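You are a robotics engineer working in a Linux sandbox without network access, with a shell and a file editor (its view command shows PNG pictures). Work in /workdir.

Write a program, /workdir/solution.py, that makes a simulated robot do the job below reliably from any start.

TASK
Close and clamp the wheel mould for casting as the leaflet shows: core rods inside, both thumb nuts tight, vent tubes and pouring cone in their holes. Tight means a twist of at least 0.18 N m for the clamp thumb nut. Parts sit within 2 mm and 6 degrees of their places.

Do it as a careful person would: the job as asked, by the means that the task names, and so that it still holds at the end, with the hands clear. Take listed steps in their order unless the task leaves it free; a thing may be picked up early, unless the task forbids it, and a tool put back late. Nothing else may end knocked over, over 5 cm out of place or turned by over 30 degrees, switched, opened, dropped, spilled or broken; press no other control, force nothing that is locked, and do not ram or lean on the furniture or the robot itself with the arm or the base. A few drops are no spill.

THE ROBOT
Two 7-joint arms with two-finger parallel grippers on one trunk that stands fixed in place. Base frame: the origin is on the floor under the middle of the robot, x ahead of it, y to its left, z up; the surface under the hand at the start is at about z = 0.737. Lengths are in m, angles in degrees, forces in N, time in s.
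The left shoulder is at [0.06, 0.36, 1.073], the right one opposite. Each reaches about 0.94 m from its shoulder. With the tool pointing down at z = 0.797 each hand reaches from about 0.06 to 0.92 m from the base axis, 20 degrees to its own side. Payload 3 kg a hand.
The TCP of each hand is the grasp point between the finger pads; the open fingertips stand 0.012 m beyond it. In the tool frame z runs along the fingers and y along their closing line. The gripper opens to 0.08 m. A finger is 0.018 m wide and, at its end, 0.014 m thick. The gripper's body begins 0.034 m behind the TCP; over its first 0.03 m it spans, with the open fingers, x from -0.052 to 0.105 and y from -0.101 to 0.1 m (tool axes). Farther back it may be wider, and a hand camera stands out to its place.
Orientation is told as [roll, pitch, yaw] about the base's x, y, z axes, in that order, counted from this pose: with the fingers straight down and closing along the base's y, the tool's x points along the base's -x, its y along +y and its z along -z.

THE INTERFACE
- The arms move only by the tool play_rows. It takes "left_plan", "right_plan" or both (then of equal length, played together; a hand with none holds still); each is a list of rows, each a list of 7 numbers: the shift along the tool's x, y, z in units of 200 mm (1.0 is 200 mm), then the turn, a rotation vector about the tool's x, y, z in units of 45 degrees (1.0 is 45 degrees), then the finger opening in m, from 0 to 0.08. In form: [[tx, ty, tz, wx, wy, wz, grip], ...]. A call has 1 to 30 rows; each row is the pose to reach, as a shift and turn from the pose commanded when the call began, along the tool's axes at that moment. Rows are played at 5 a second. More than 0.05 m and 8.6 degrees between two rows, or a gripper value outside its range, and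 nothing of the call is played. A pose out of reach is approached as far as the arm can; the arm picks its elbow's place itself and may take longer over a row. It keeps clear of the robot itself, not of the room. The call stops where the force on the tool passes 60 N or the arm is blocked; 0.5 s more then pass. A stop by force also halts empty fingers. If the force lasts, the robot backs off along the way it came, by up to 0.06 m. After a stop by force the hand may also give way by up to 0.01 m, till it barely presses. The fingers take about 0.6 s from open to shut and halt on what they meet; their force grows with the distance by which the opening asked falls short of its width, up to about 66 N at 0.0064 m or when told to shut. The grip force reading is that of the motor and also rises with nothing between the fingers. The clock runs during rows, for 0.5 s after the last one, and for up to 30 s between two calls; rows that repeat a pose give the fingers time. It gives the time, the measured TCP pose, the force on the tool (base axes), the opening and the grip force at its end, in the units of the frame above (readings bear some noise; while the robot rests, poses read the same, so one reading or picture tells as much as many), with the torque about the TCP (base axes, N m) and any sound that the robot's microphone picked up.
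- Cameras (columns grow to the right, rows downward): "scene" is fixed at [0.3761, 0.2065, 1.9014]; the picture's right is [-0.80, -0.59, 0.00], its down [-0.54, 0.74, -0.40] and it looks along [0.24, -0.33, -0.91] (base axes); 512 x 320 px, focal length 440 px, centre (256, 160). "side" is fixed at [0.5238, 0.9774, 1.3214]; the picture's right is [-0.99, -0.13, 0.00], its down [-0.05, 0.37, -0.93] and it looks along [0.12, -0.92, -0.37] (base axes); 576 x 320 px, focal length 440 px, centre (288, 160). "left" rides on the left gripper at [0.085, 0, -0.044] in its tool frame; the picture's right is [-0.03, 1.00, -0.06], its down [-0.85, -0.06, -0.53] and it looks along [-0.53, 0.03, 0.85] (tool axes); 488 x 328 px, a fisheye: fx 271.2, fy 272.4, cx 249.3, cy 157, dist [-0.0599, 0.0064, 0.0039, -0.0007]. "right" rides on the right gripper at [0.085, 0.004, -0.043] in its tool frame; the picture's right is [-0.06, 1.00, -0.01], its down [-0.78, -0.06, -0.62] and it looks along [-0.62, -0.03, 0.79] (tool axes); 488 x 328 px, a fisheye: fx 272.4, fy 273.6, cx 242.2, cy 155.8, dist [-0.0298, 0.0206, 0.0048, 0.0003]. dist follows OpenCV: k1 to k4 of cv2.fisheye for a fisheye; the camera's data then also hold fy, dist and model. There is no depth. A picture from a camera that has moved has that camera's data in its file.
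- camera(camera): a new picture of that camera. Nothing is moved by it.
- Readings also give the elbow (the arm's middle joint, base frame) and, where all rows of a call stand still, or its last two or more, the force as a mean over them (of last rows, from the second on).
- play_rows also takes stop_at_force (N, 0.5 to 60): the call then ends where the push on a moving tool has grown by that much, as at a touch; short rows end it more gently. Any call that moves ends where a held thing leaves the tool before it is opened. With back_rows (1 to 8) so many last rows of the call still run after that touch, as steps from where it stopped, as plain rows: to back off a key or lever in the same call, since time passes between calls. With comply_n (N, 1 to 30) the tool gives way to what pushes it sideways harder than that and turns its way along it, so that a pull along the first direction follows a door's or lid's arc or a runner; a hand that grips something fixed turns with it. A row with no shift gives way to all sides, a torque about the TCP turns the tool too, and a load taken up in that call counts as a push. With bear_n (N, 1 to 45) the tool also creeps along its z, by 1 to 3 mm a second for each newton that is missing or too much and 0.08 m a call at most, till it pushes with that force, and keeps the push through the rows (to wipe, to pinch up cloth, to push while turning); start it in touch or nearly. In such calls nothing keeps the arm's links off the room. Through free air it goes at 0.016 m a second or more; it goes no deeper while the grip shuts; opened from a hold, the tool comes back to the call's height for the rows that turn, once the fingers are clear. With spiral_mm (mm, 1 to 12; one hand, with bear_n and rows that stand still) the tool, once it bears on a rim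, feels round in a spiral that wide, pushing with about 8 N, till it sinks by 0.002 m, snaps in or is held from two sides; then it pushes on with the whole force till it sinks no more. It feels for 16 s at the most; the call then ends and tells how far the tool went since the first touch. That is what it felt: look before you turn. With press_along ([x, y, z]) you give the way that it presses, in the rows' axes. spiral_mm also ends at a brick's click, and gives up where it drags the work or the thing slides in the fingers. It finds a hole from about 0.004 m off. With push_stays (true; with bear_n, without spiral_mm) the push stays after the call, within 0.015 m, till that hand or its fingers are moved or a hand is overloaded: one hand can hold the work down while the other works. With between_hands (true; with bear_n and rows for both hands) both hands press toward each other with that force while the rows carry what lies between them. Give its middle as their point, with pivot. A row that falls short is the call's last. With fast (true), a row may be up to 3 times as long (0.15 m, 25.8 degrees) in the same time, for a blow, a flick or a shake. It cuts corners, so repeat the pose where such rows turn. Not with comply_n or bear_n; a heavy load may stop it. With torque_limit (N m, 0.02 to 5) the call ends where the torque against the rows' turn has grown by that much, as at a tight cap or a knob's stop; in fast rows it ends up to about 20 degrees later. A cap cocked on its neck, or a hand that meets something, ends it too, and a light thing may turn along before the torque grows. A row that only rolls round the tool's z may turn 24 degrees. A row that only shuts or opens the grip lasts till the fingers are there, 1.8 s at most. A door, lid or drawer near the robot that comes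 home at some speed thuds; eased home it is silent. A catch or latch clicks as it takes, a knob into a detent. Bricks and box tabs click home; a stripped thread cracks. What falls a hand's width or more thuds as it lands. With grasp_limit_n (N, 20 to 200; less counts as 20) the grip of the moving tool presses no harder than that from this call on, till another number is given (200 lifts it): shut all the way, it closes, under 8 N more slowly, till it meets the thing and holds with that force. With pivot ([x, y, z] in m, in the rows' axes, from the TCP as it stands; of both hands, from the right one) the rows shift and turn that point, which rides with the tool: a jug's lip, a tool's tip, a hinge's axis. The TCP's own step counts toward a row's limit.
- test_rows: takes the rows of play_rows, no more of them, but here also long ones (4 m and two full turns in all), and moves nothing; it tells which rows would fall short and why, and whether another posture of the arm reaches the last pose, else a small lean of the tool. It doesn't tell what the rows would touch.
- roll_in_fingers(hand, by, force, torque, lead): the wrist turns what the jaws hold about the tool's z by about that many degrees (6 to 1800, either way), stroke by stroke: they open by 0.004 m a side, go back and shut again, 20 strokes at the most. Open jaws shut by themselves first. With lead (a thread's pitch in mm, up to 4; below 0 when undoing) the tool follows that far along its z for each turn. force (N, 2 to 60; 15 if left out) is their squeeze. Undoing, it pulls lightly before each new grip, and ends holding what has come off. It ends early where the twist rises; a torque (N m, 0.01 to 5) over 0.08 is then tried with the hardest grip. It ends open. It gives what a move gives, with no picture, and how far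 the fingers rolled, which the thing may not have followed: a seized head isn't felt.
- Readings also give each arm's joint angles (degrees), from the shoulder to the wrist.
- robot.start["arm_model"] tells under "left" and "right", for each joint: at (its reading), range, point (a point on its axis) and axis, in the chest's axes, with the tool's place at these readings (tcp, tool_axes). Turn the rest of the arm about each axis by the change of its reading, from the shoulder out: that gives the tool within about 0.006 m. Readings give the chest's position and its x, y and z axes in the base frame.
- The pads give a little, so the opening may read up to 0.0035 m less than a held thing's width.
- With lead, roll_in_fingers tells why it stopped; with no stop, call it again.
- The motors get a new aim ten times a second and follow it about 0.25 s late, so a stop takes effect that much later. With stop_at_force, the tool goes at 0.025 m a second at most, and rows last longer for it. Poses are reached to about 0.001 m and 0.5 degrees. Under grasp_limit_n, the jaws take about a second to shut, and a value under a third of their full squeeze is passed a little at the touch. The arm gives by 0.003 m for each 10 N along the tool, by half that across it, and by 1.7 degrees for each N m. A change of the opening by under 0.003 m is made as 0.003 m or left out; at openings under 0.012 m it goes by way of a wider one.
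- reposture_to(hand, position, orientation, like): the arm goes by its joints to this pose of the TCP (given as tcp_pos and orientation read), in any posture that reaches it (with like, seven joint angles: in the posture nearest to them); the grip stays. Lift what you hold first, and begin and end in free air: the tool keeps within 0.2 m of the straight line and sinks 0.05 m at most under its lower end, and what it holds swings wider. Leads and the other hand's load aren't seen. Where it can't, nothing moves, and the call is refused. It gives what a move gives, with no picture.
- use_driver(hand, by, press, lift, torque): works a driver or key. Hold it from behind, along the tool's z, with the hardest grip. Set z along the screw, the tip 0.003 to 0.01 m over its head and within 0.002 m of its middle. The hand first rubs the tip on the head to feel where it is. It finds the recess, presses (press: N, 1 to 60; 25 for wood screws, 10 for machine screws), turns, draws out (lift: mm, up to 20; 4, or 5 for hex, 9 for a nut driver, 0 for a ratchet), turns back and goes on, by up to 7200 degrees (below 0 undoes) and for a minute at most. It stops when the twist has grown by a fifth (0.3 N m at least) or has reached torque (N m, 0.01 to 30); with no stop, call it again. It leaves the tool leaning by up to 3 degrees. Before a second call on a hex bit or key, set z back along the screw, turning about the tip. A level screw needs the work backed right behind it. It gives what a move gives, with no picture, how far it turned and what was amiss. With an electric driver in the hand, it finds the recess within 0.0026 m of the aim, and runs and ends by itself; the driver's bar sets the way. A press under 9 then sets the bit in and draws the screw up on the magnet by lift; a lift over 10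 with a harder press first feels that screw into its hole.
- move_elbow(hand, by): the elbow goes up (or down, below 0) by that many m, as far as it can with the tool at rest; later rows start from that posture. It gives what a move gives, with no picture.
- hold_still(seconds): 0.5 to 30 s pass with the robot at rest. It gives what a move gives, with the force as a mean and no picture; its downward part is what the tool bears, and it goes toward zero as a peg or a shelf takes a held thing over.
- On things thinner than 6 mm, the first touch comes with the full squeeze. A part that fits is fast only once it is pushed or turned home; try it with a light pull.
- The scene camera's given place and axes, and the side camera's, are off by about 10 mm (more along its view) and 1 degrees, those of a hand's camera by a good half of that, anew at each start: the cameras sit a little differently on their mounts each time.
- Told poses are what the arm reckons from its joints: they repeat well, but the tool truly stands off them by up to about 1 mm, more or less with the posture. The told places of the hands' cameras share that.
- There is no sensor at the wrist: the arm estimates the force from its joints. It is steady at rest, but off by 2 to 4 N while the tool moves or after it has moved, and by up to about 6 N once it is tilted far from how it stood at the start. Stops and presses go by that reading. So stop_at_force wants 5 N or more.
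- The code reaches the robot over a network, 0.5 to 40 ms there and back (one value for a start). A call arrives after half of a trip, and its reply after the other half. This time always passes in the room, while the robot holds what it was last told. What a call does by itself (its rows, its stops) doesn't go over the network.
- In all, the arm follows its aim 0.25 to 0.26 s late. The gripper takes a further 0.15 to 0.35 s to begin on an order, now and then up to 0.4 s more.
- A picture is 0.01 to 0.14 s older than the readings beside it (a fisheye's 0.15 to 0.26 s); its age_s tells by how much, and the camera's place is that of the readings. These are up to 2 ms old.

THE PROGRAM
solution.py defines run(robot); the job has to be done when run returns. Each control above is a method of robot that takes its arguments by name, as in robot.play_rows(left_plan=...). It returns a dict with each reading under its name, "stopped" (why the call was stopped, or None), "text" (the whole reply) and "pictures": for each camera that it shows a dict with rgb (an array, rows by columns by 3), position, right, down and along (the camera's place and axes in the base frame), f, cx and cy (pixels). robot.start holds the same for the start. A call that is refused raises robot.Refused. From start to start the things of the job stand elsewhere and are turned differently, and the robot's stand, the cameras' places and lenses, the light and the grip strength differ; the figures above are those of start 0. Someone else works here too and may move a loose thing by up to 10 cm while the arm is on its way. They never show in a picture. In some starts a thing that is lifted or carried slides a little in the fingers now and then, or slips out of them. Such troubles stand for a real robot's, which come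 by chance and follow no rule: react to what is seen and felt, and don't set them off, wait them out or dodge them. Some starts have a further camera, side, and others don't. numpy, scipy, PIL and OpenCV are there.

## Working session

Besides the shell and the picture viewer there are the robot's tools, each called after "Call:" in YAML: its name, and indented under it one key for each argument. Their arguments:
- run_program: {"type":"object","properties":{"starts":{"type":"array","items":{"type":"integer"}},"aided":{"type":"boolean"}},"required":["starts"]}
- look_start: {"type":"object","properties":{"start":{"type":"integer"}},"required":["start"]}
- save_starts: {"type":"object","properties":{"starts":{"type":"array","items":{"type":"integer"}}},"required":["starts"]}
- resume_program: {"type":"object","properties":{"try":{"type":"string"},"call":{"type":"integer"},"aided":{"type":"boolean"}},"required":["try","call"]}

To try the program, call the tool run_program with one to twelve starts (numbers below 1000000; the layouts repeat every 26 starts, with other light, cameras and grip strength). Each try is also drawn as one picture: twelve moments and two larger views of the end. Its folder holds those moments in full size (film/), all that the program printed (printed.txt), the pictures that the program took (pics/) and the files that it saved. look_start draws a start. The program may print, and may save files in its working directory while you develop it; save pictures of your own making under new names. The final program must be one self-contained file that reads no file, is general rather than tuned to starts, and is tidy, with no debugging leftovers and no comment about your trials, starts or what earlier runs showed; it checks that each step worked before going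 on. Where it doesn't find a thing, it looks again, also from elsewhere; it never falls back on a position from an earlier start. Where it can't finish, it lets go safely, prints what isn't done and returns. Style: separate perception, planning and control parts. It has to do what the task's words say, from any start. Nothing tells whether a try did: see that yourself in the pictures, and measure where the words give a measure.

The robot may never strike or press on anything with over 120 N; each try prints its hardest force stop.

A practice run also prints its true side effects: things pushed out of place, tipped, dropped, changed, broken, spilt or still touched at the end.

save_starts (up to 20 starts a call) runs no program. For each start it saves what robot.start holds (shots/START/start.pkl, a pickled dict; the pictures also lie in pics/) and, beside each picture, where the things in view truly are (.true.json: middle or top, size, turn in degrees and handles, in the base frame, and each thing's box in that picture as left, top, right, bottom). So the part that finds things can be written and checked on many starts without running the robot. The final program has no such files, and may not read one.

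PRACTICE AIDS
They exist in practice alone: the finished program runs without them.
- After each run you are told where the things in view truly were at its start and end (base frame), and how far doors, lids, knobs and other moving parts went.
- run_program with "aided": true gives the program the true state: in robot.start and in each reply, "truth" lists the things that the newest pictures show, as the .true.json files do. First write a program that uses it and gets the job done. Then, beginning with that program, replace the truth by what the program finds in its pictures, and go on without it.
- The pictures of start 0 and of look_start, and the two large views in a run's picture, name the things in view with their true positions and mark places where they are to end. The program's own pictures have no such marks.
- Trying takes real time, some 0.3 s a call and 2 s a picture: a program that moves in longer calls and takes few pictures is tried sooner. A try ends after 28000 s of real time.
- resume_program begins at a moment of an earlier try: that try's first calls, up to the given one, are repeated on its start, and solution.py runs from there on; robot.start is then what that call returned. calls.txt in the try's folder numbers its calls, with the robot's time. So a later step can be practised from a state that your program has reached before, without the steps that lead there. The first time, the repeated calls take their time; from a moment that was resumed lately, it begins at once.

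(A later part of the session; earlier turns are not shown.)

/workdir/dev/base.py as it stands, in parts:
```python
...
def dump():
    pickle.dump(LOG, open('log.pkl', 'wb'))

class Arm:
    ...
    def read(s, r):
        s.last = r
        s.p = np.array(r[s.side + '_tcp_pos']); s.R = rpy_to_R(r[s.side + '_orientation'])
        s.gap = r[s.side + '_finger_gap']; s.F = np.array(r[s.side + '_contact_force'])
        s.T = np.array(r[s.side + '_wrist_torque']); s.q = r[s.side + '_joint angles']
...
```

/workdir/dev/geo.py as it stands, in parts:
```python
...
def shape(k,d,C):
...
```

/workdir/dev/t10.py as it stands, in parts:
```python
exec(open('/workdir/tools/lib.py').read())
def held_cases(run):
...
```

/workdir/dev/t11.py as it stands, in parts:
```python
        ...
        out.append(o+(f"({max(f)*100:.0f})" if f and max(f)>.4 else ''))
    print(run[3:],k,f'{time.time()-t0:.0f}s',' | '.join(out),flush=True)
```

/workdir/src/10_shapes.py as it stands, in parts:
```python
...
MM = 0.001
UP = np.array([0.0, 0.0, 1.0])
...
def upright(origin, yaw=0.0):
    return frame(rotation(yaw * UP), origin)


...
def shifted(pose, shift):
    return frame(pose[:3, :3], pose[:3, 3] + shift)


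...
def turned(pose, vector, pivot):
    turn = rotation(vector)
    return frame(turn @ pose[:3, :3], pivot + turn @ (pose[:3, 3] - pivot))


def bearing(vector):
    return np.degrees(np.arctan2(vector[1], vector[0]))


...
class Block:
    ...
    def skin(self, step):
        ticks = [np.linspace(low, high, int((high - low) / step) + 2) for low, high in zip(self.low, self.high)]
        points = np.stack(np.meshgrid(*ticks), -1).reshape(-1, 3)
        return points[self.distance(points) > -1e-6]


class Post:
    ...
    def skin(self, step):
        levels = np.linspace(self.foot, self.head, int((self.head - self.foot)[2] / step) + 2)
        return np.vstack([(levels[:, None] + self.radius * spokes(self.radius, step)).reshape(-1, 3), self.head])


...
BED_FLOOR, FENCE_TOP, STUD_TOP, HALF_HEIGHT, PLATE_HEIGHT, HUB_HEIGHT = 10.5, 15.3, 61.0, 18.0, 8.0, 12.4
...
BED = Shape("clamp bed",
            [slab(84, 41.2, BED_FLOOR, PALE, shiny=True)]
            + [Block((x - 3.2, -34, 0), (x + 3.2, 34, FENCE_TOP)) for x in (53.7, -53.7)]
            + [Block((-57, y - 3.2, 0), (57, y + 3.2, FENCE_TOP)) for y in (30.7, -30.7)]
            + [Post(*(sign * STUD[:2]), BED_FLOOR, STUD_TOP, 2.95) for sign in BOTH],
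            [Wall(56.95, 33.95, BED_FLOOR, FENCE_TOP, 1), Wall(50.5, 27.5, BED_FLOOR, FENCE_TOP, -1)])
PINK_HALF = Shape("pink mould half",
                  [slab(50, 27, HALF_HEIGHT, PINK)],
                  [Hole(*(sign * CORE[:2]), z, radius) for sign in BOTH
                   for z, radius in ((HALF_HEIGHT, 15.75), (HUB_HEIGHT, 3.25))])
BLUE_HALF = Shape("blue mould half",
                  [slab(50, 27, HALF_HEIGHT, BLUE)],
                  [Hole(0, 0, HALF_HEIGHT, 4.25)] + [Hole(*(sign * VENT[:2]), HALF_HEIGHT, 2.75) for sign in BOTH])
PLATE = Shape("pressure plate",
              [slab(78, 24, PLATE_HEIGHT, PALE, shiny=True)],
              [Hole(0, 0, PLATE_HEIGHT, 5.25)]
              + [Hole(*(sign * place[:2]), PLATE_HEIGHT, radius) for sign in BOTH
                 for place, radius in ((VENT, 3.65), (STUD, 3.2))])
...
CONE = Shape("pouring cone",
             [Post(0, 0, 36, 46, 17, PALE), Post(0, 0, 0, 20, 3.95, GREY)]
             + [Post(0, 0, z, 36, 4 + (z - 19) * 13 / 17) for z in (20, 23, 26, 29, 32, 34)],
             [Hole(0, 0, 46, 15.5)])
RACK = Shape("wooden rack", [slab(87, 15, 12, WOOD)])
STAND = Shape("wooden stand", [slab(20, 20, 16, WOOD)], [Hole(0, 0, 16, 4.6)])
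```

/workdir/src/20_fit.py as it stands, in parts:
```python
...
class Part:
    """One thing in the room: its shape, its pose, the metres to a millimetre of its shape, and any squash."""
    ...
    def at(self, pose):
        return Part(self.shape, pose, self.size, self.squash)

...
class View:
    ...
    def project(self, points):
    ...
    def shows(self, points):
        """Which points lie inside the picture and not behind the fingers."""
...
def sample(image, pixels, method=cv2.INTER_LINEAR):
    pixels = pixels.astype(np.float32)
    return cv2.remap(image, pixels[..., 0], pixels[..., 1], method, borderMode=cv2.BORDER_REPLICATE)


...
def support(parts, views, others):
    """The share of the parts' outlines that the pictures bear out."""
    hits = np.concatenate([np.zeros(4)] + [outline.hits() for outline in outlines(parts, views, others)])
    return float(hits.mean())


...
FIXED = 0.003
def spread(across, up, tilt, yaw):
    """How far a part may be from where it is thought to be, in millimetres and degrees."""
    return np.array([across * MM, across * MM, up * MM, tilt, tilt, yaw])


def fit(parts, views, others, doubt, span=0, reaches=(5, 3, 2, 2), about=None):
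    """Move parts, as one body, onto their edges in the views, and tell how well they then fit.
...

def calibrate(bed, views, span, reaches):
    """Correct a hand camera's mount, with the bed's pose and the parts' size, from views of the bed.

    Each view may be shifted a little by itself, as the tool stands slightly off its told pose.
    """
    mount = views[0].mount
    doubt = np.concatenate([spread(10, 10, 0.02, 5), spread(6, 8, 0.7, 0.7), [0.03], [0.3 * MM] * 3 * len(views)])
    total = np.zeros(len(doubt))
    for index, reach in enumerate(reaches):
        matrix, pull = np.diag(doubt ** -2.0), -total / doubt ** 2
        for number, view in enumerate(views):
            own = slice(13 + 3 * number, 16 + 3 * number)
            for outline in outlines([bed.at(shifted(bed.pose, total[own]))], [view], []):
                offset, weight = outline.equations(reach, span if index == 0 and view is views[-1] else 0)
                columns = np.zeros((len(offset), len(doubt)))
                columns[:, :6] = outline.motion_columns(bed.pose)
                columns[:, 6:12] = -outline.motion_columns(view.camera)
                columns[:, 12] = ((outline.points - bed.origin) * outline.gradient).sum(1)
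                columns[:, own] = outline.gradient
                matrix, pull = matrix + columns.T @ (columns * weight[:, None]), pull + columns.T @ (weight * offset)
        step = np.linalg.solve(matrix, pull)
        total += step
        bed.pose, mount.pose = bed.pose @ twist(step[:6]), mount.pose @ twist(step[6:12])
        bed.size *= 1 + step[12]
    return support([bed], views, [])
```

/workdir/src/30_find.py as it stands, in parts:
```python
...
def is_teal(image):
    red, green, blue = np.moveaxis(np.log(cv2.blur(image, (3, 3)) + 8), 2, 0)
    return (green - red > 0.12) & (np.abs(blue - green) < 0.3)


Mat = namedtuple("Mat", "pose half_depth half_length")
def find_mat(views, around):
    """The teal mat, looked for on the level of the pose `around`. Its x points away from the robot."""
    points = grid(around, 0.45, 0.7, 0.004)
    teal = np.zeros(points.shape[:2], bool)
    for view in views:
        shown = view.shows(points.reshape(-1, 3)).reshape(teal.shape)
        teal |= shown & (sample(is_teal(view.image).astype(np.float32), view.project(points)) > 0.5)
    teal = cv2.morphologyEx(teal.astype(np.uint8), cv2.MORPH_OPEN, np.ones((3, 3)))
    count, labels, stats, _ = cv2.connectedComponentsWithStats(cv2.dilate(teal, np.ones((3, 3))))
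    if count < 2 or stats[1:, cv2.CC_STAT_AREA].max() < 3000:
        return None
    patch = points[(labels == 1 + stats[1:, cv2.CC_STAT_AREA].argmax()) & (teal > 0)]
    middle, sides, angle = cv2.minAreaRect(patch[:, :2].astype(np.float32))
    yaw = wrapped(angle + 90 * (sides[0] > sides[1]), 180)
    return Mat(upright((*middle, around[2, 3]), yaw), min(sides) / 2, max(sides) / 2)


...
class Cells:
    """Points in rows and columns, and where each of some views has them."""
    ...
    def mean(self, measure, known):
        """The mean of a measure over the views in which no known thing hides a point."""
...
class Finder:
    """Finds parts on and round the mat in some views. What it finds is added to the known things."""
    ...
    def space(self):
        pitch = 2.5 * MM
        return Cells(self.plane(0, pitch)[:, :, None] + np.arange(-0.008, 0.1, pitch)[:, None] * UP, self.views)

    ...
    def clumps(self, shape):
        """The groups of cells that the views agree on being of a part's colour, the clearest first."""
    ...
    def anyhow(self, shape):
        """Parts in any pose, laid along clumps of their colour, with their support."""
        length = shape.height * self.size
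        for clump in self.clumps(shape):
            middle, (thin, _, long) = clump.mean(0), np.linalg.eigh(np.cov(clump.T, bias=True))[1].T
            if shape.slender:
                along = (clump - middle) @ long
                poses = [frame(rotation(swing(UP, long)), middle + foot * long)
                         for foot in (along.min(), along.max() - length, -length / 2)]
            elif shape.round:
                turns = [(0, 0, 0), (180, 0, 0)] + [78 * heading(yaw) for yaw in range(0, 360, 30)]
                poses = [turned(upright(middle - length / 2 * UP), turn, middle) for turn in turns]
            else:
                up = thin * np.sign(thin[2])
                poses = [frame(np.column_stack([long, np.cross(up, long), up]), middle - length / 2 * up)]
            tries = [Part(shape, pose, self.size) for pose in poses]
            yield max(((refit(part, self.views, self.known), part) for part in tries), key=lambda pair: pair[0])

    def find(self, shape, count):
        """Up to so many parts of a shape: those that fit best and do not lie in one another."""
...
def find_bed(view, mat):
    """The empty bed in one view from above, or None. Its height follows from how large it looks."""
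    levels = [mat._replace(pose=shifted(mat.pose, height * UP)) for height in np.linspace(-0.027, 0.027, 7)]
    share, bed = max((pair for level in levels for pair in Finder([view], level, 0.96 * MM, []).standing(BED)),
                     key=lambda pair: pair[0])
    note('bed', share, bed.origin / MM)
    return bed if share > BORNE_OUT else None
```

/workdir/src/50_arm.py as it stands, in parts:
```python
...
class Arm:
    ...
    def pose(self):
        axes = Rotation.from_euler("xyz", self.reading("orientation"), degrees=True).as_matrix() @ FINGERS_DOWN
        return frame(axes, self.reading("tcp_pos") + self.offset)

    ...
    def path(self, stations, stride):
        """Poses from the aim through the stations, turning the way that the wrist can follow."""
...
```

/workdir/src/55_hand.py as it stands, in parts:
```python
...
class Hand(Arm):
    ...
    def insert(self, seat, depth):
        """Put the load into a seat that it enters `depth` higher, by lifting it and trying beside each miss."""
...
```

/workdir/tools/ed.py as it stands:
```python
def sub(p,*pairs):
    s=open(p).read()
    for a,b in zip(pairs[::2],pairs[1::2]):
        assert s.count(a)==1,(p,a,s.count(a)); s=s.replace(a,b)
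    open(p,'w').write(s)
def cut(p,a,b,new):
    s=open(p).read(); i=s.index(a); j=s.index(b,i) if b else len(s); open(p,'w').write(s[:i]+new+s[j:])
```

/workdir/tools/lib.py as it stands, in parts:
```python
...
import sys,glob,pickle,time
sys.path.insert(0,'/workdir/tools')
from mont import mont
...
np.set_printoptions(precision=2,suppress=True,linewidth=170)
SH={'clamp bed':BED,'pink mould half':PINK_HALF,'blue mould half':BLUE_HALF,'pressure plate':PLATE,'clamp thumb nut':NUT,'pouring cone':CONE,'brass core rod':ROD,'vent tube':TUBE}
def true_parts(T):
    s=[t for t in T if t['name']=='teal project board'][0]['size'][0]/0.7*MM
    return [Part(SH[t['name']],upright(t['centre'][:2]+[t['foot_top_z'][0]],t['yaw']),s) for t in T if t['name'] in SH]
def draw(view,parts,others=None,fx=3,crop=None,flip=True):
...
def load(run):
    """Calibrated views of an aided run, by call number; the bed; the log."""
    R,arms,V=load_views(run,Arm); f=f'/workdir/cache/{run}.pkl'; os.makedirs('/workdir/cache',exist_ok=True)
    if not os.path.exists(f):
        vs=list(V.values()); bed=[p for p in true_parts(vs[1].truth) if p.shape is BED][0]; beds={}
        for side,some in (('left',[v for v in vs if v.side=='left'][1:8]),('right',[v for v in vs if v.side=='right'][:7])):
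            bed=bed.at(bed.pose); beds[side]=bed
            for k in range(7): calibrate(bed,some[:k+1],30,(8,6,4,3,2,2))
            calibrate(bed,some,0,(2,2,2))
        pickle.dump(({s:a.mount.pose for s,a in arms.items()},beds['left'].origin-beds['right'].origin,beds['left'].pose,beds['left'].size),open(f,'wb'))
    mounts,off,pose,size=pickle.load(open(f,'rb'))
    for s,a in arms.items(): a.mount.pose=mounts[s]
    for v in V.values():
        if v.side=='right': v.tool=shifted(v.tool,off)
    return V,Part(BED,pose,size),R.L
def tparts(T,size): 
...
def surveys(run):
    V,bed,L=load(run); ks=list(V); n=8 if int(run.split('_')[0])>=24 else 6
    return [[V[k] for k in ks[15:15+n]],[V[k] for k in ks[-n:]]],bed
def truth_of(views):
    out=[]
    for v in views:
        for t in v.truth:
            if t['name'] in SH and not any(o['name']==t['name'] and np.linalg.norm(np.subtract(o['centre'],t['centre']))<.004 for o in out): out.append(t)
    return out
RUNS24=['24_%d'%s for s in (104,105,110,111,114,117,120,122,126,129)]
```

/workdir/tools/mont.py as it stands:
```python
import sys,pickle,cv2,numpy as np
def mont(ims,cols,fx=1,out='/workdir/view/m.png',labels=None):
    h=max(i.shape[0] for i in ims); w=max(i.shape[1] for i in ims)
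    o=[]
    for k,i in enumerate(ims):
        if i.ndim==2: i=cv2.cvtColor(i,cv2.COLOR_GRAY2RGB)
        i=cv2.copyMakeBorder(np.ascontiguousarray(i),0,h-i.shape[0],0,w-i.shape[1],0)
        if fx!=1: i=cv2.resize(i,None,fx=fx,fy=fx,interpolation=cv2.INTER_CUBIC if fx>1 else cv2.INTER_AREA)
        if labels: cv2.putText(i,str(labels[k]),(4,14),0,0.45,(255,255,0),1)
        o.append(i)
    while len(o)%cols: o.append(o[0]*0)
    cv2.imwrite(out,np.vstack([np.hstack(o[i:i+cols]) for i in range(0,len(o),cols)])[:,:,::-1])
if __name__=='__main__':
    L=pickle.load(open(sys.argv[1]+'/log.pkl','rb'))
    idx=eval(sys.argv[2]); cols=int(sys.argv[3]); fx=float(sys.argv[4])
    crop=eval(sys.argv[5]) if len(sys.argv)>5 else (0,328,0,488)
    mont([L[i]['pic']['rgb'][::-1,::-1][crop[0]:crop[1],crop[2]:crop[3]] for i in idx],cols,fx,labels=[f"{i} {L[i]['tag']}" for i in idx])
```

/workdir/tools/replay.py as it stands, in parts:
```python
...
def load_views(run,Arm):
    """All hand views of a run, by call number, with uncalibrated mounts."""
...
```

```bash
cd /workdir && cat > dev/v3.py <<'E'
exec(open('tools/lib.py').read())
for run in ('24_129',):
    V,bed,L=load(run); ks=list(V)
    print([t['size'] for t in V[ks[0]].truth if 'board' in t['name']])
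    for k in ks[1:23]:
        v=V[k]; q=bed.at(bed.pose); s=fit([q],[v],[],spread(3,3,FIXED,2)); r=L[k-1][2]
        print(k,v.side,r[v.side+'_tcp_pos'],r[v.side+'_orientation'],np.round(r[v.side+'_joint angles']),round(s,2),(q.origin-bed.origin)/MM)
    mont([draw(V[ks[i]],[bed],fx=1) for i in (3,4,7,10,11,14)],3,1)
E
python3 dev/v3.py
```

```text
[[0.659, 0.292, 0.024]]
5 left [0.7237, -0.0758, 0.9009] [0.1, 0.1, 0.1] [29. 61.  9. 48. -8. 72. 36.] 0.99 [-0.19  0.01  0.06]
7 left [0.7302, -0.066, 0.8287] [0.1, 0.1, 0.1] [29. 67.  8. 47. -8. 66. 35.] 0.98 [-0.13 -0.01  0.04]
9 left [0.7798, -0.0859, 0.8345] [0.0, -24.9, 0.2] [ 35.  66.  -2.  56. -18.  39.  47.] 0.99 [ 0.03  0.22 -0.27]
11 left [0.6662, -0.0516, 0.8434] [0.2, 20.0, 0.1] [26. 66. 12. 47. -1. 85. 33.] 0.99 [-0.03 -0.29  0.4 ]
13 left [0.7161, -0.0654, 0.8388] [0.0, 0.2, 29.8] [31. 61.  3. 57. -3. 62. 64.] 0.99 [0.21 0.16 0.12]
15 left [0.7035, -0.1099, 0.8384] [0.0, 0.1, -90.0] [ 27.  69.  20.  45. -20.  68. -48.] 0.99 [ 0.14 -0.24 -0.14]
17 left [0.695, -0.0993, 0.838] [-0.1, 0.0, -155.1] [  21.   65.   28.   55.  -28.   66. -109.] 0.99 [-0.06  0.1  -0.12]
20 right [0.7445, -0.0891, 0.9027] [0.1, 0.1, -0.2] [20. 44.  2. 78. -2. 58. 23.] 0.99 [-0.35  0.1   1.36]
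22 right [0.75, -0.0966, 0.8331] [0.1, 0.1, -0.2] [19. 51.  2. 77. -2. 52. 22.] 0.99 [-0.47  0.03  0.94]
24 right [0.7708, -0.0964, 0.8416] [0.0, -24.8, -0.1] [ 28.  46.  -8.  93. -11.  18.  33.] 0.99 [-0.29  0.16  0.36]
26 right [0.715, -0.096, 0.8399] [0.3, 19.9, 0.1] [17. 58.  5. 61.  2. 80. 20.] 0.99 [-0.5  -0.25  1.69]
28 right [0.7153, -0.116, 0.8356] [0.1, 0.1, -30.1] [23. 43. -3. 90.  3. 46. 49.] 0.99 [-0.43 -0.12  1.06]
30 right [0.7148, -0.0606, 0.8346] [0.0, 0.2, 89.9] [ 10.  49.  19.  83. -18.  51. -55.] 0.99 [-0.21 -0.14  1.11]
32 right [0.6945, -0.0803, 0.8347] [0.0, 0.2, 154.9] [  -1.   47.   30.   91.  -30.   50. -114.] 0.98 [ 0.59 -0.25  1.52]
34 right [0.6825, -0.1733, 0.9157] [0.1, 0.3, 10.1] [ 10.  28.   7. 104.  -4.  49.   9.] 0.99 [-0.94 -0.89  2.46]
36 right [0.817, -0.1315, 0.9163] [0.1, -0.1, 100.3] [  7.  60.  19.  50. -17.  73. -78.] 0.98 [ 1.69 -0.65  2.92]
38 right [0.844, -0.3377, 0.9158] [0.0, -0.1, 100.3] [ -8.  57.  18.  54. -16.  70. -93.] 0.97 [ 2.79 -3.31  3.91]
40 right [0.7158, -0.3609, 0.9155] [0.2, -0.2, 10.0] [ -4.  28.   4. 102.  -2.  49.  -9.] 0.96 [-0.66 -3.79  4.36]
43 left [0.6543, -0.0147, 0.9185] [0.1, -0.1, 10.3] [ 14.  38.  23.  88. -17.  56.  52.] 0.98 [-0.24  0.71 -0.16]
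45 left [0.7747, 0.0143, 0.9187] [-0.1, -0.2, -79.6] [ 11.  64.  32.  46. -30.  76. -45.] 0.95 [-0.19  0.87  0.13]
47 left [0.7489, 0.1956, 0.9191] [0.0, 0.0, -79.7] [-14.  43.  36.  86. -28.  60. -51.] 0.94 [-1.13  1.74 -0.67]
49 left [0.6211, 0.1726, 0.919] [0.0, 0.1, 10.2] [ -7.  21.  26. 117. -13.  45.  37.] 0.97 [-1.08  2.19 -0.28]
```

View /workdir/view/m.png

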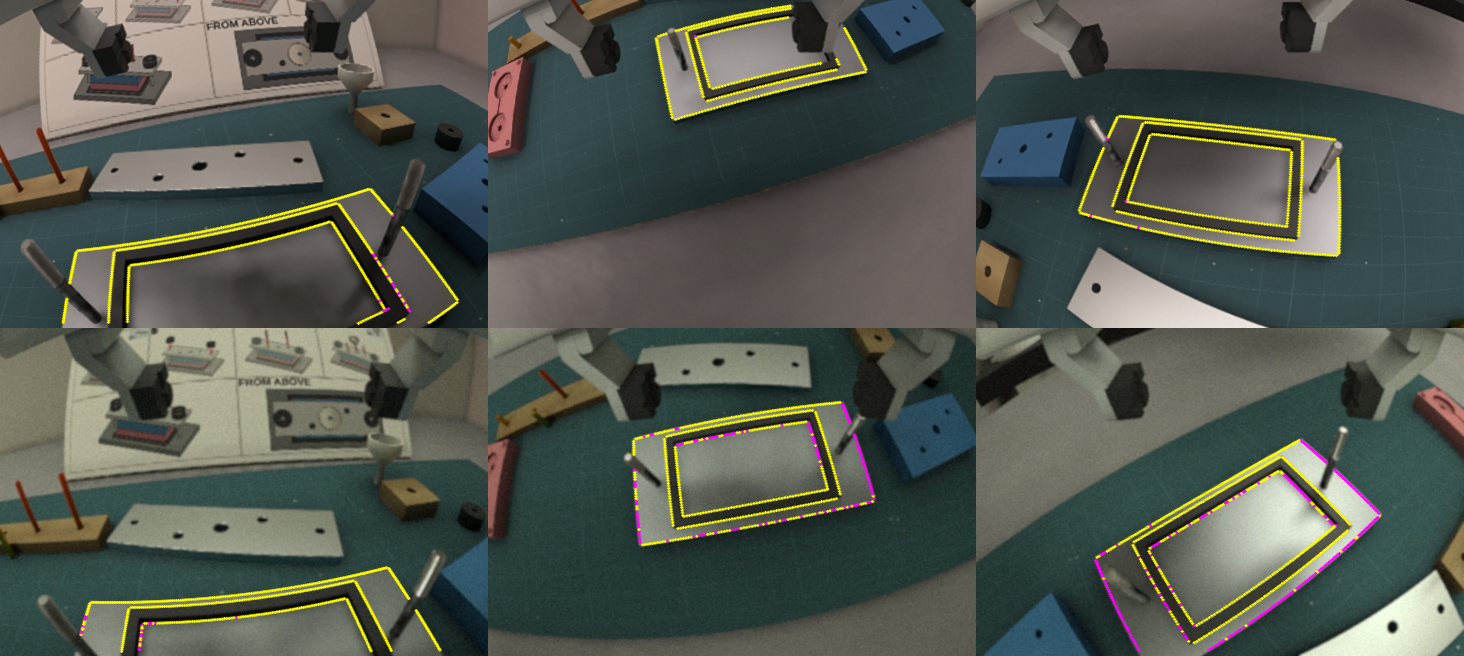

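```bash
cd /workdir && cat > dev/t12.py <<'E'
exec(open('tools/lib.py').read())
res={}
for run in RUNS24:
    R,arms,V=load_views(run,Arm); vs=list(V.values()); tb=[p for p in true_parts(vs[1].truth) if p.shape is BED][0]
    for side,cal,sur in (('left',vs[1:8],vs[19:23]),('right',vs[8:15],vs[15:19])):
        bed=tb.at(tb.pose)
        for k in range(7): calibrate(bed,cal[:k+1],30,(8,6,4,3,2,2))
        m=arms[side].mount.pose.copy()
        for name,extra in (('7',[]),('+3',[3]),('+2',[2]),('+23',[2,3]),('all',[0,1,2,3])):
            b=bed.at(bed.pose); arms[side].mount.pose=m.copy(); calibrate(b,cal+[sur[i] for i in extra],0,(6,4,3,2,2,2))
            far=np.mean([support([b],[v],[]) for v in sur])
            res.setdefault(name,[]).append([*((b.origin-tb.origin)/MM),(b.size/tb.size-1)*100,far])
for k,v in res.items():
    v=np.array(v); print(k,'mean',v.mean(0),'std',v.std(0),'max',abs(v).max(0),'minfar',v[:,4].min().round(2),'size diff',abs(v[::2,3]-v[1::2,3]).max().round(2))
E
time python3 dev/t12.py
```

```text
7 mean [ 0.09 -0.12 -0.04  0.15  0.93] std [0.38 0.42 0.57 0.22 0.05] max [0.9  0.84 1.57 0.57 0.98] minfar 0.84 size diff 0.69
+3 mean [ 0.09 -0.12 -0.75  0.54  0.95] std [0.37 0.41 0.38 0.23 0.03] max [0.88 0.83 1.29 0.94 0.98] minfar 0.9 size diff 0.49
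+2 mean [ 0.08 -0.1  -0.47  0.38  0.95] std [0.37 0.42 0.44 0.24 0.03] max [0.93 0.82 1.48 0.81 0.98] minfar 0.9 size diff 0.6
+23 mean [ 0.07 -0.08 -0.75  0.54  0.95] std [0.37 0.42 0.4  0.25 0.03] max [0.91 0.81 1.45 1.   0.98] minfar 0.9 size diff 0.59
all mean [ 0.08 -0.07 -0.81  0.59  0.95] std [0.38 0.42 0.41 0.24 0.02] max [0.9  0.89 1.56 1.   0.98] minfar 0.9 size diff 0.58
real	0m51.922s
user	0m51.570s
sys	0m0.516s
```

```bash
cd /workdir && python3 - <<'E'
import sys; sys.path.insert(0,'/workdir/tools')
from ed import *
sub('/workdir/src/20_fit.py','def calibrate(bed, views, span, reaches):','def calibrate(bed, views, span, reaches, size_doubt):',
'''    doubt = np.concatenate([spread(10, 10, 0.02, 5), spread(6, 8, 0.7, 0.7), [0.03], [0.3 * MM] * 3 * len(views)])''',
'''    doubt = np.hstack([spread(10, 12, 0.02, 5), spread(6, 8, 0.7, 0.7), size_doubt, [0.3 * MM] * 3 * len(views)])''')
cut('/workdir/tools/lib.py',"        for side,some in (('left'","    return V,Part(BED",
'''        for some,sd in ((vs[1:8],.03),(vs[8:15],1e-5)):
            bed=bed.at(bed.pose); beds[some[0].side]=bed
            for k in range(7): calibrate(bed,some[:k+1],30,(8,6,4,3,2,2),sd)
            calibrate(bed,some,0,(2,2,2),sd)
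        a,b=beds.values()
        pickle.dump(({s:x.mount.pose for s,x in arms.items()},a.origin-b.origin,a.pose,a.size,vs[8].side),open(f,'wb'))
    mounts,off,pose,size,second=pickle.load(open(f,'rb'))
    for s,a in arms.items(): a.mount.pose=mounts[s]
    for v in V.values():
        if v.side==second: v.tool=shifted(v.tool,off)
''')
sub('/workdir/tools/lib.py',"bed=[p for p in true_parts(vs[1].truth) if p.shape is BED][0]; beds={}","bed=[p for p in true_parts(vs[1].truth) if p.shape is BED][0] if vs[1].truth else find_bed(vs[0],Mat(upright(vs[0].tool[:3,3]+(.07,0,-.18)),.15,.35)); beds={}")
E
rm cache/*; cat > dev/v3.py <<'E'
exec(open('tools/lib.py').read())
ims=[]
_m=Cells.mean
def m(s,measure,known):
    global FF; FF=_m(s,measure,known); return FF.copy()
Cells.mean=m
for run in ('24_105','24_114','24_129'):
    S,bed=surveys(run); views=S[1]
    fwd=bed.pose[:3,1]*np.sign(bed.pose[0,1]); mat=find_mat(views,upright(bed.origin,bearing(fwd)))
    F=Finder(views,mat,bed.size,[bed,Part(PINK_HALF,bed.pose@upright(BED_FLOOR*UP*bed.size),bed.size)])
    for sh in (BLUE_HALF,RACK,STAND,PLATE): F.find(sh,1)
    c=[t for t in truth_of(views) if t['name']=='pouring cone'][0]['centre']
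    print([(len(k),F.peak.round(2),((k.mean(0)-c)/MM).round()) for k in F.clumps(CONE)])
    f=FF.reshape(F.space.points.shape[:3])
    ims+=[(a.T*255).astype('u1')[::-1,::-1] for a in (f.max(2),f[:,:,8],ndimage.uniform_filter(f,7).max(2))]
mont(ims,3,1)
E
python3 dev/v3.py
```

```text
[(19969, np.float64(0.85), array([-148.,  146.,    7.])), (838, np.float64(0.77), array([-0., -6.,  7.])), (9034, np.float64(0.64), array([-134.,  -70.,   41.])), (3244, np.float64(0.61), array([-168.,  351.,   47.]))]
[(975, np.float64(0.86), array([ 9., -4.,  7.])), (1112, np.float64(0.49), array([-25., 132.,   9.])), (451, np.float64(0.44), array([ 20.,  -6., -13.])), (629, np.float64(0.41), array([  3., 259.,  -8.]))]
[(1268, np.float64(0.83), array([-1., 12.,  7.])), (263, np.float64(0.53), array([ 15.,  -4., -14.])), (347, np.float64(0.48), array([-74., 102.,   1.])), (911, np.float64(0.48), array([-23.,  12.,  25.]))]
```

View /workdir/view/m.png

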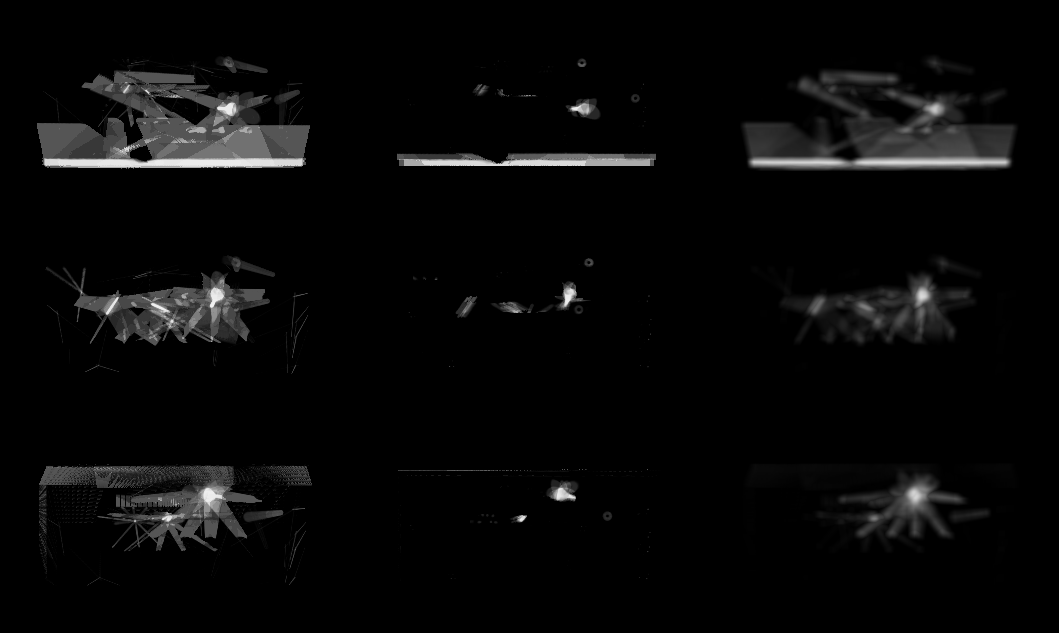

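```bash
cd /workdir && python3 - <<'E'
import sys; sys.path.insert(0,'/workdir/tools')
from ed import *
sub('/workdir/src/30_find.py','poses = [turned(upright(middle - length / 2 * UP), turn, middle) for turn in turns]','poses = [turned(upright(middle - shape.skin.mean(0) * self.size), turn, middle) for turn in turns]',
'''    teal = np.zeros(points.shape[:2], bool)
''','''    votes = np.zeros(points.shape[:2])
''','''        shown = view.shows(points.reshape(-1, 3)).reshape(teal.shape)
        teal |= shown & (sample(is_teal(view.image).astype(np.float32), view.project(points)) > 0.5)
    teal = cv2.morphologyEx(teal.astype(np.uint8), cv2.MORPH_OPEN, np.ones((3, 3)))
''','''        shown = view.shows(points.reshape(-1, 3)).reshape(votes.shape)
        votes += shown * (sample(is_teal(view.image).astype(np.float32), view.project(points)) - 0.4)
    teal = cv2.morphologyEx((votes > 0).astype(np.uint8), cv2.MORPH_OPEN, np.ones((3, 3)))
''')
sub('/workdir/dev/t11.py',"f'{time.time()-t0:.0f}s'","f'{time.time()-t0:.0f}s {mat.half_depth/bed.size:.0f}x{mat.half_length/bed.size:.0f}'")
E
python3 dev/t11.py "RUNS24[:5]" "(1,0)" > /tmp/a & python3 dev/t11.py "RUNS24[5:]" "(1,0)" > /tmp/b; wait; cat /tmp/a /tmp/b | sort -k2,2 -s
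```

```text
104 0 17s 151x345 blue 94 | pink 92 | rack 93 | stan 90 | plat 100 | nut 87 83 | cone 75 | tube 92p73 88p75 | rod 85p83 76p84(47)
105 0 10s 152x347 blue 97 | pink 93 | rack 98 | stan 87 | plat 99 | nut 86 79 | cone 87 | tube 88p66 85p58 | rod 92p58[e3] 91p67[e5]
110 0 11s 151x346 blue 97 | pink 96 | rack 90 | stan 96 | plat 99 | nut 96 92 | cone 81 | tube 86p85 85p72 | rod 94p64 73p87(48)
111 0 10s 152x346 blue 90 | pink 97 | rack 83 | stan 93(42) | plat 98 | nut 96 86 | cone 79 | tube 89p79 83p71 | rod 92p68 78p78
114 0 11s 151x347 blue 89 | pink 96 | rack 98 | stan 95 | plat 99 | nut 88 86 | cone 81 | tube 87p82 83p74 | rod 92p72[e5] 86p60
117 0 11s 156x350 blue 96 | pink 90 | rack 95 | stan 84 | plat 99 | nut 89 82 | cone 86 | tube 87p78 84p80 | rod 95p74 94p80
120 0 11s 153x348 blue 87 | pink 93 | rack 93 | stan 90 | plat 100 | nut 82 80 | cone 81 | tube 92p80 91p77 | rod 78p61 74p66(45)
122 0 10s 152x347 blue 92 | pink 96 | rack 97 | stan 95 | plat 99 | nut 90 81 | cone 79 | tube 85p86 84p86 | rod 92p70 83p81
126 0 14s 151x345 blue 81 | pink 93 | rack 89 | stan 94 | plat 99 | nut 95 90 | cone 64 | tube 92p69 90p58 | rod 92p78[e4] 91p75
129 0 22s 153x349 blue 78 | pink 86 | rack 61 | stan 83 | plat 88 | nut 79 78 | cone 71 | tube 80p69 71p60[e7] | rod 67p70 53p83
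104 1 16s 151x345 blue 87L | rack 97 | stan 92 | plat 98 | nut 94 89 | cone MISS[82] | tube 94p93L 83p93L | rod 83p86L 81p86
105 1 18s 156x347 blue 68 | rack 96 | stan 89 | plat 99 | nut 82 80 | cone 74L | tube 62p76L 58p39[e23]L(47) | rod 74p87L 73p76L(47)
110 1 23s 153x346 blue 96 | rack 84 | stan 95 | plat 80L(74) | nut 97 47[e204][t18/0] | cone MISS[51] | tube 88p94L 76p94L | rod 70p70L 68p79
111 1 16s 152x346 blue 93 | rack 95 | stan 92(49) | plat 96 | nut 97 93 | cone MISS[85] | tube 88p52L 81p91L | rod 60p68[t5/0] MISS[0, 90](44)
114 1 18s 151x347 blue 95 | rack 94 | stan 87 | plat 83 | nut 85 81 | cone 68L | tube 81p94L 79p92L | rod 90p71 87p76
117 1 22s 156x348 blue 95L | rack 97 | stan 93 | plat 96 | nut 90 81 | cone 57L | tube 89p91L 77p90L(45) | rod 81p80 63p87L
120 1 21s 153x348 blue 87 | rack 94 | stan 83 | plat 83[e65][t0/21](51) | nut 83L 77(48) | cone MISS[70] | tube 85p94L 45p70[t77/90](45) | rod 80p84 68p79[t86/90](41)
122 1 13s 152x345 blue 92L | rack 98 | stan 96 | plat 99 | nut 89 87 | cone 80L | tube 84p94L 79p90L | rod 79p81[e3] 56p90L
126 1 20s 153x345 blue 77 | rack 96 | stan 92 | plat 99 | nut 95 93 | cone 74L | tube 71p87L 67p88L(42) | rod 66p89L 60p89L
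129 1 22s 155x349 blue 79 | rack 72 | stan 80 | plat 88 | nut 76 73L(50) | cone 53[t75/70] | tube 74p47L 69p91L(40) | rod 77p34[e75][t88/0] 74p82(49)
```

```bash
cd /workdir && for s in 2 4 8; do grep -E 'result|over plate' runs/021_start$s/notes.txt | sed 's/^[^]]*] *//' | cut -c1-70 | tr '\n' ';'; echo; done; grep -h 'in hand' runs/021_start*/notes.txt | awk '{print $5}' | sort -n | head -8 | tr '\n' ' '; echo;  grep -h '  mould' runs/021_start*/notes.txt | awk '{print $4}' | sort -n | head -4 | tr '\n' ' '; python3 - <<'E'
import json,glob,collections
c=collections.Counter()
for f in glob.glob('/workdir/shots/*/pics/*.true.json'):
    T=json.load(open(f)); T=T if isinstance(T,list) else T.get('things',T)
    for t in T: c[t.get('tilt')]+=1
print(c)
E
```

```text
Counter({0: 1912})grep: runs/021_start2/notes.txt: No such file or directory
grep: runs/021_start4/notes.txt: No such file or directory
grep: runs/021_start8/notes.txt: No such file or directory
grep: runs/021_start*/notes.txt: No such file or directory
grep: runs/021_start*/notes.txt: No such file or directory
```

```bash
cd /workdir && for s in 2 4 8; do grep -E 'result|over plate' runs/021_start$s/printed.txt | sed 's/^[^]]*] *//' | cut -c1-62 | tr '\n' ';'; echo; done; grep -h 'in hand' runs/021_start*/printed.txt | awk '{print $5}' | sort -n | head -8 | tr '\n' ' '; echo;  grep -h '  mould' runs/021_start*/printed.txt | awk '{print $4}' | sort -n | head -4 | tr '\n' ' '; grep -h 'tight ' runs/021_start4/printed.txt | cut -c1-130
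```

```text
result 0.88 [-0.22  0.02 -0.18] e-0.2,0.1,-0.3,y0.4 true z 9.6;result 0.8 [-0.22 -0.3  -0.76] e0.3,0.1,-1.2 true z 12.812;result 0.85 [ 0.09  0.06 -0.78] e0.5,0.4,-1.2 true z 12.812;result 0.98 [ 0.14  0.37 -0.2 ] e-0.3,0.1,-1.2,y0.4 true z 27.;result 0.98 [ 0.06 -0.17 -0.19] e-0.1,1.0,-1.0,y0.2 true z 45.;result 0.94 [ 0.2   0.27 -0.15] e0.2,0.4,-1.1 true z 56.588;nut over plate 0.76 3.23 e0.0,-0.7,-0.2 [0.803, 0.816] [0.793,;nut over plate 0.75 0.89 e-0.2,-0.7,-0.5 [0.801, 0.814] [0.793;result 0.98 [ 0.05 -0.04 -0.05] e-0.8,0.5,-0.7 true z 56.588;nut over plate 0.94 3.08 e-0.3,0.4,0.6 [0.803, 0.816] [0.793, ;nut over plate 0.98 0.93 e-0.1,0.4,0.4 [0.801, 0.814] [0.793, ;result 0.8 [-0.03  0.16  1.56] e0.2,-0.1,0.1 true z 35.234;result 0.85 [0.21 0.03 1.43] e0.7,-0.1,-0.3 true z 35.234;result 0.79 [-0.51  0.4   1.5 ] e0.8,-0.2,-0.0 true z 35.234;
result 0.9 [-0.23 -0.27 -0.24] e-0.3,0.5,-0.1,y-0.1 true z 10.;result 0.84 [ 0.14 -0.02 -0.52] e0.2,0.2,-0.6 true z 13.291;result 0.82 [-0.04 -0.1  -0.3 ] e-0.4,0.7,-0.2 true z 13.291;result 0.97 [ 0.05  0.47 -0.19] e-0.2,0.2,-1.1,y-0.1 true z 28;result 0.96 [ 0.01 -0.04 -0.11] e-0.5,0.1,-0.3,y-0.2 true z 46;result 0.96 [0.02 0.09 0.07] e0.5,0.6,-0.4 true z 57.253;nut over plate 0.95 3.21 e0.3,0.4,-0.0 [0.804, 0.818] [0.793, ;nut over plate 0.97 0.82 e0.3,0.1,0.5 [0.801, 0.815] [0.793, 0;result 0.98 [-0.33 -0.4   0.36] e-0.1,-0.2,-0.3 true z 57.253;nut over plate 0.94 3.65 e-0.3,0.3,0.6 [0.804, 0.818] [0.793, ;nut over plate 0.94 0.95 e0.2,1.3,0.7 [0.801, 0.815] [0.793, 0;result 0.85 [-0.3   0.09  0.65] e0.6,-0.1,-0.3 true z 35.783;result 0.89 [-0.1   0.43  0.84] e0.5,-0.8,-0.4 true z 35.783;result 0.82 [-0.21 -0.25  0.88] e0.7,0.9,-0.2 true z 35.783;
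result 0.97 [-0.11 -0.27 -0.45] e-0.5,0.6,-0.6,y0.1 true z 9.2;result 0.8 [-0.35 -0.06 -0.26] e-0.9,0.4,-0.5 true z 12.371;result 0.82 [-0.23 -0.01 -0.6 ] e-0.5,0.5,-0.9 true z 12.371;result 0.98 [-0.01 -0.08 -0.02] e0.1,0.3,-0.7,y0.2 true z 27.8;result 0.98 [ 0.02 -0.19 -0.44] e-0.9,-0.0,-1.2,y0.0 true z 45;result 0.98 [ 0.09  0.13 -0.04] e-0.6,0.5,0.8 true z 57.73;nut over plate 0.92 4.76 e-0.4,-0.1,1.2 [0.802, 0.816] [0.79, ;nut over plate 0.97 1.02 e-0.2,-0.1,1.3 [0.798, 0.812] [0.79, ;result 0.98 [ 0.15 -0.1   0.35] e-0.3,0.5,0.2 true z 57.73;nut over plate 0.97 5.42 e-0.7,1.0,1.0 [0.802, 0.816] [0.79, 0;nut over plate 0.98 1.0 e-1.1,0.7,0.5 [0.798, 0.811] [0.79, 0.;result 0.88 [0.07 0.41 1.26] e-0.2,0.3,-0.3 true z 35.05;result 0.83 [-0.31  0.3   0.9 ] e-0.5,-0.5,0.1 true z 35.05;result 0.8 [-0.1  -0.42  1.1 ] e-0.8,-0.1,0.7 true z 35.05;
0.41 0.55 0.57 0.61 0.65 0.65 0.67 0.69 
0.75 0.77 0.82 0.82 [385 t=684]     tight [0.03] [-0.05 -0.12 -0.08] 53.2 22.0 [0.801, 0.815] -84.0
[391 t=690]     tight [-0.01 -0.12] [-0.13 -0.21 -0.09] 53.1 -38.0 [0.801, 0.815] -84.0
[397 t=697]     tight [-0.13 -0.09] [-0.01 -0.02  0.02] 53.3 -98.0 [0.801, 0.815] -84.0
[403 t=704]     tight [ 0.04 -0.08] [0.28 0.27 0.16] 52.1 -157.0 [0.801, 0.814] -84.0
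[409 t=711]     tight [0.04 0.04] [0.28 0.05 0.3 ] 52.9 146.0 [0.801, 0.814] -84.0
[431 t=756]     tight [0.19] [0.07 0.03 0.33] 53.2 -5.0 [0.801, 0.815] -84.0
[437 t=762]     tight [0.06 0.06] [0.53 0.26 0.47] 53.0 -63.0 [0.801, 0.814] -85.0
[442 t=768]     tight [-0.04  0.1 ] [0.47 0.41 0.53] 52.7 -77.0 [0.801, 0.814] -85.0
[464 t=815]     tight [0.07] [ 0.34 -0.06  0.57] 52.8 112.0 [0.801, 0.814] -85.0
[468 t=821]     tight [-0.09 -0.18] [-0.06  0.57  0.48] 53.0 98.0 [0.801, 0.814] -85.0
```

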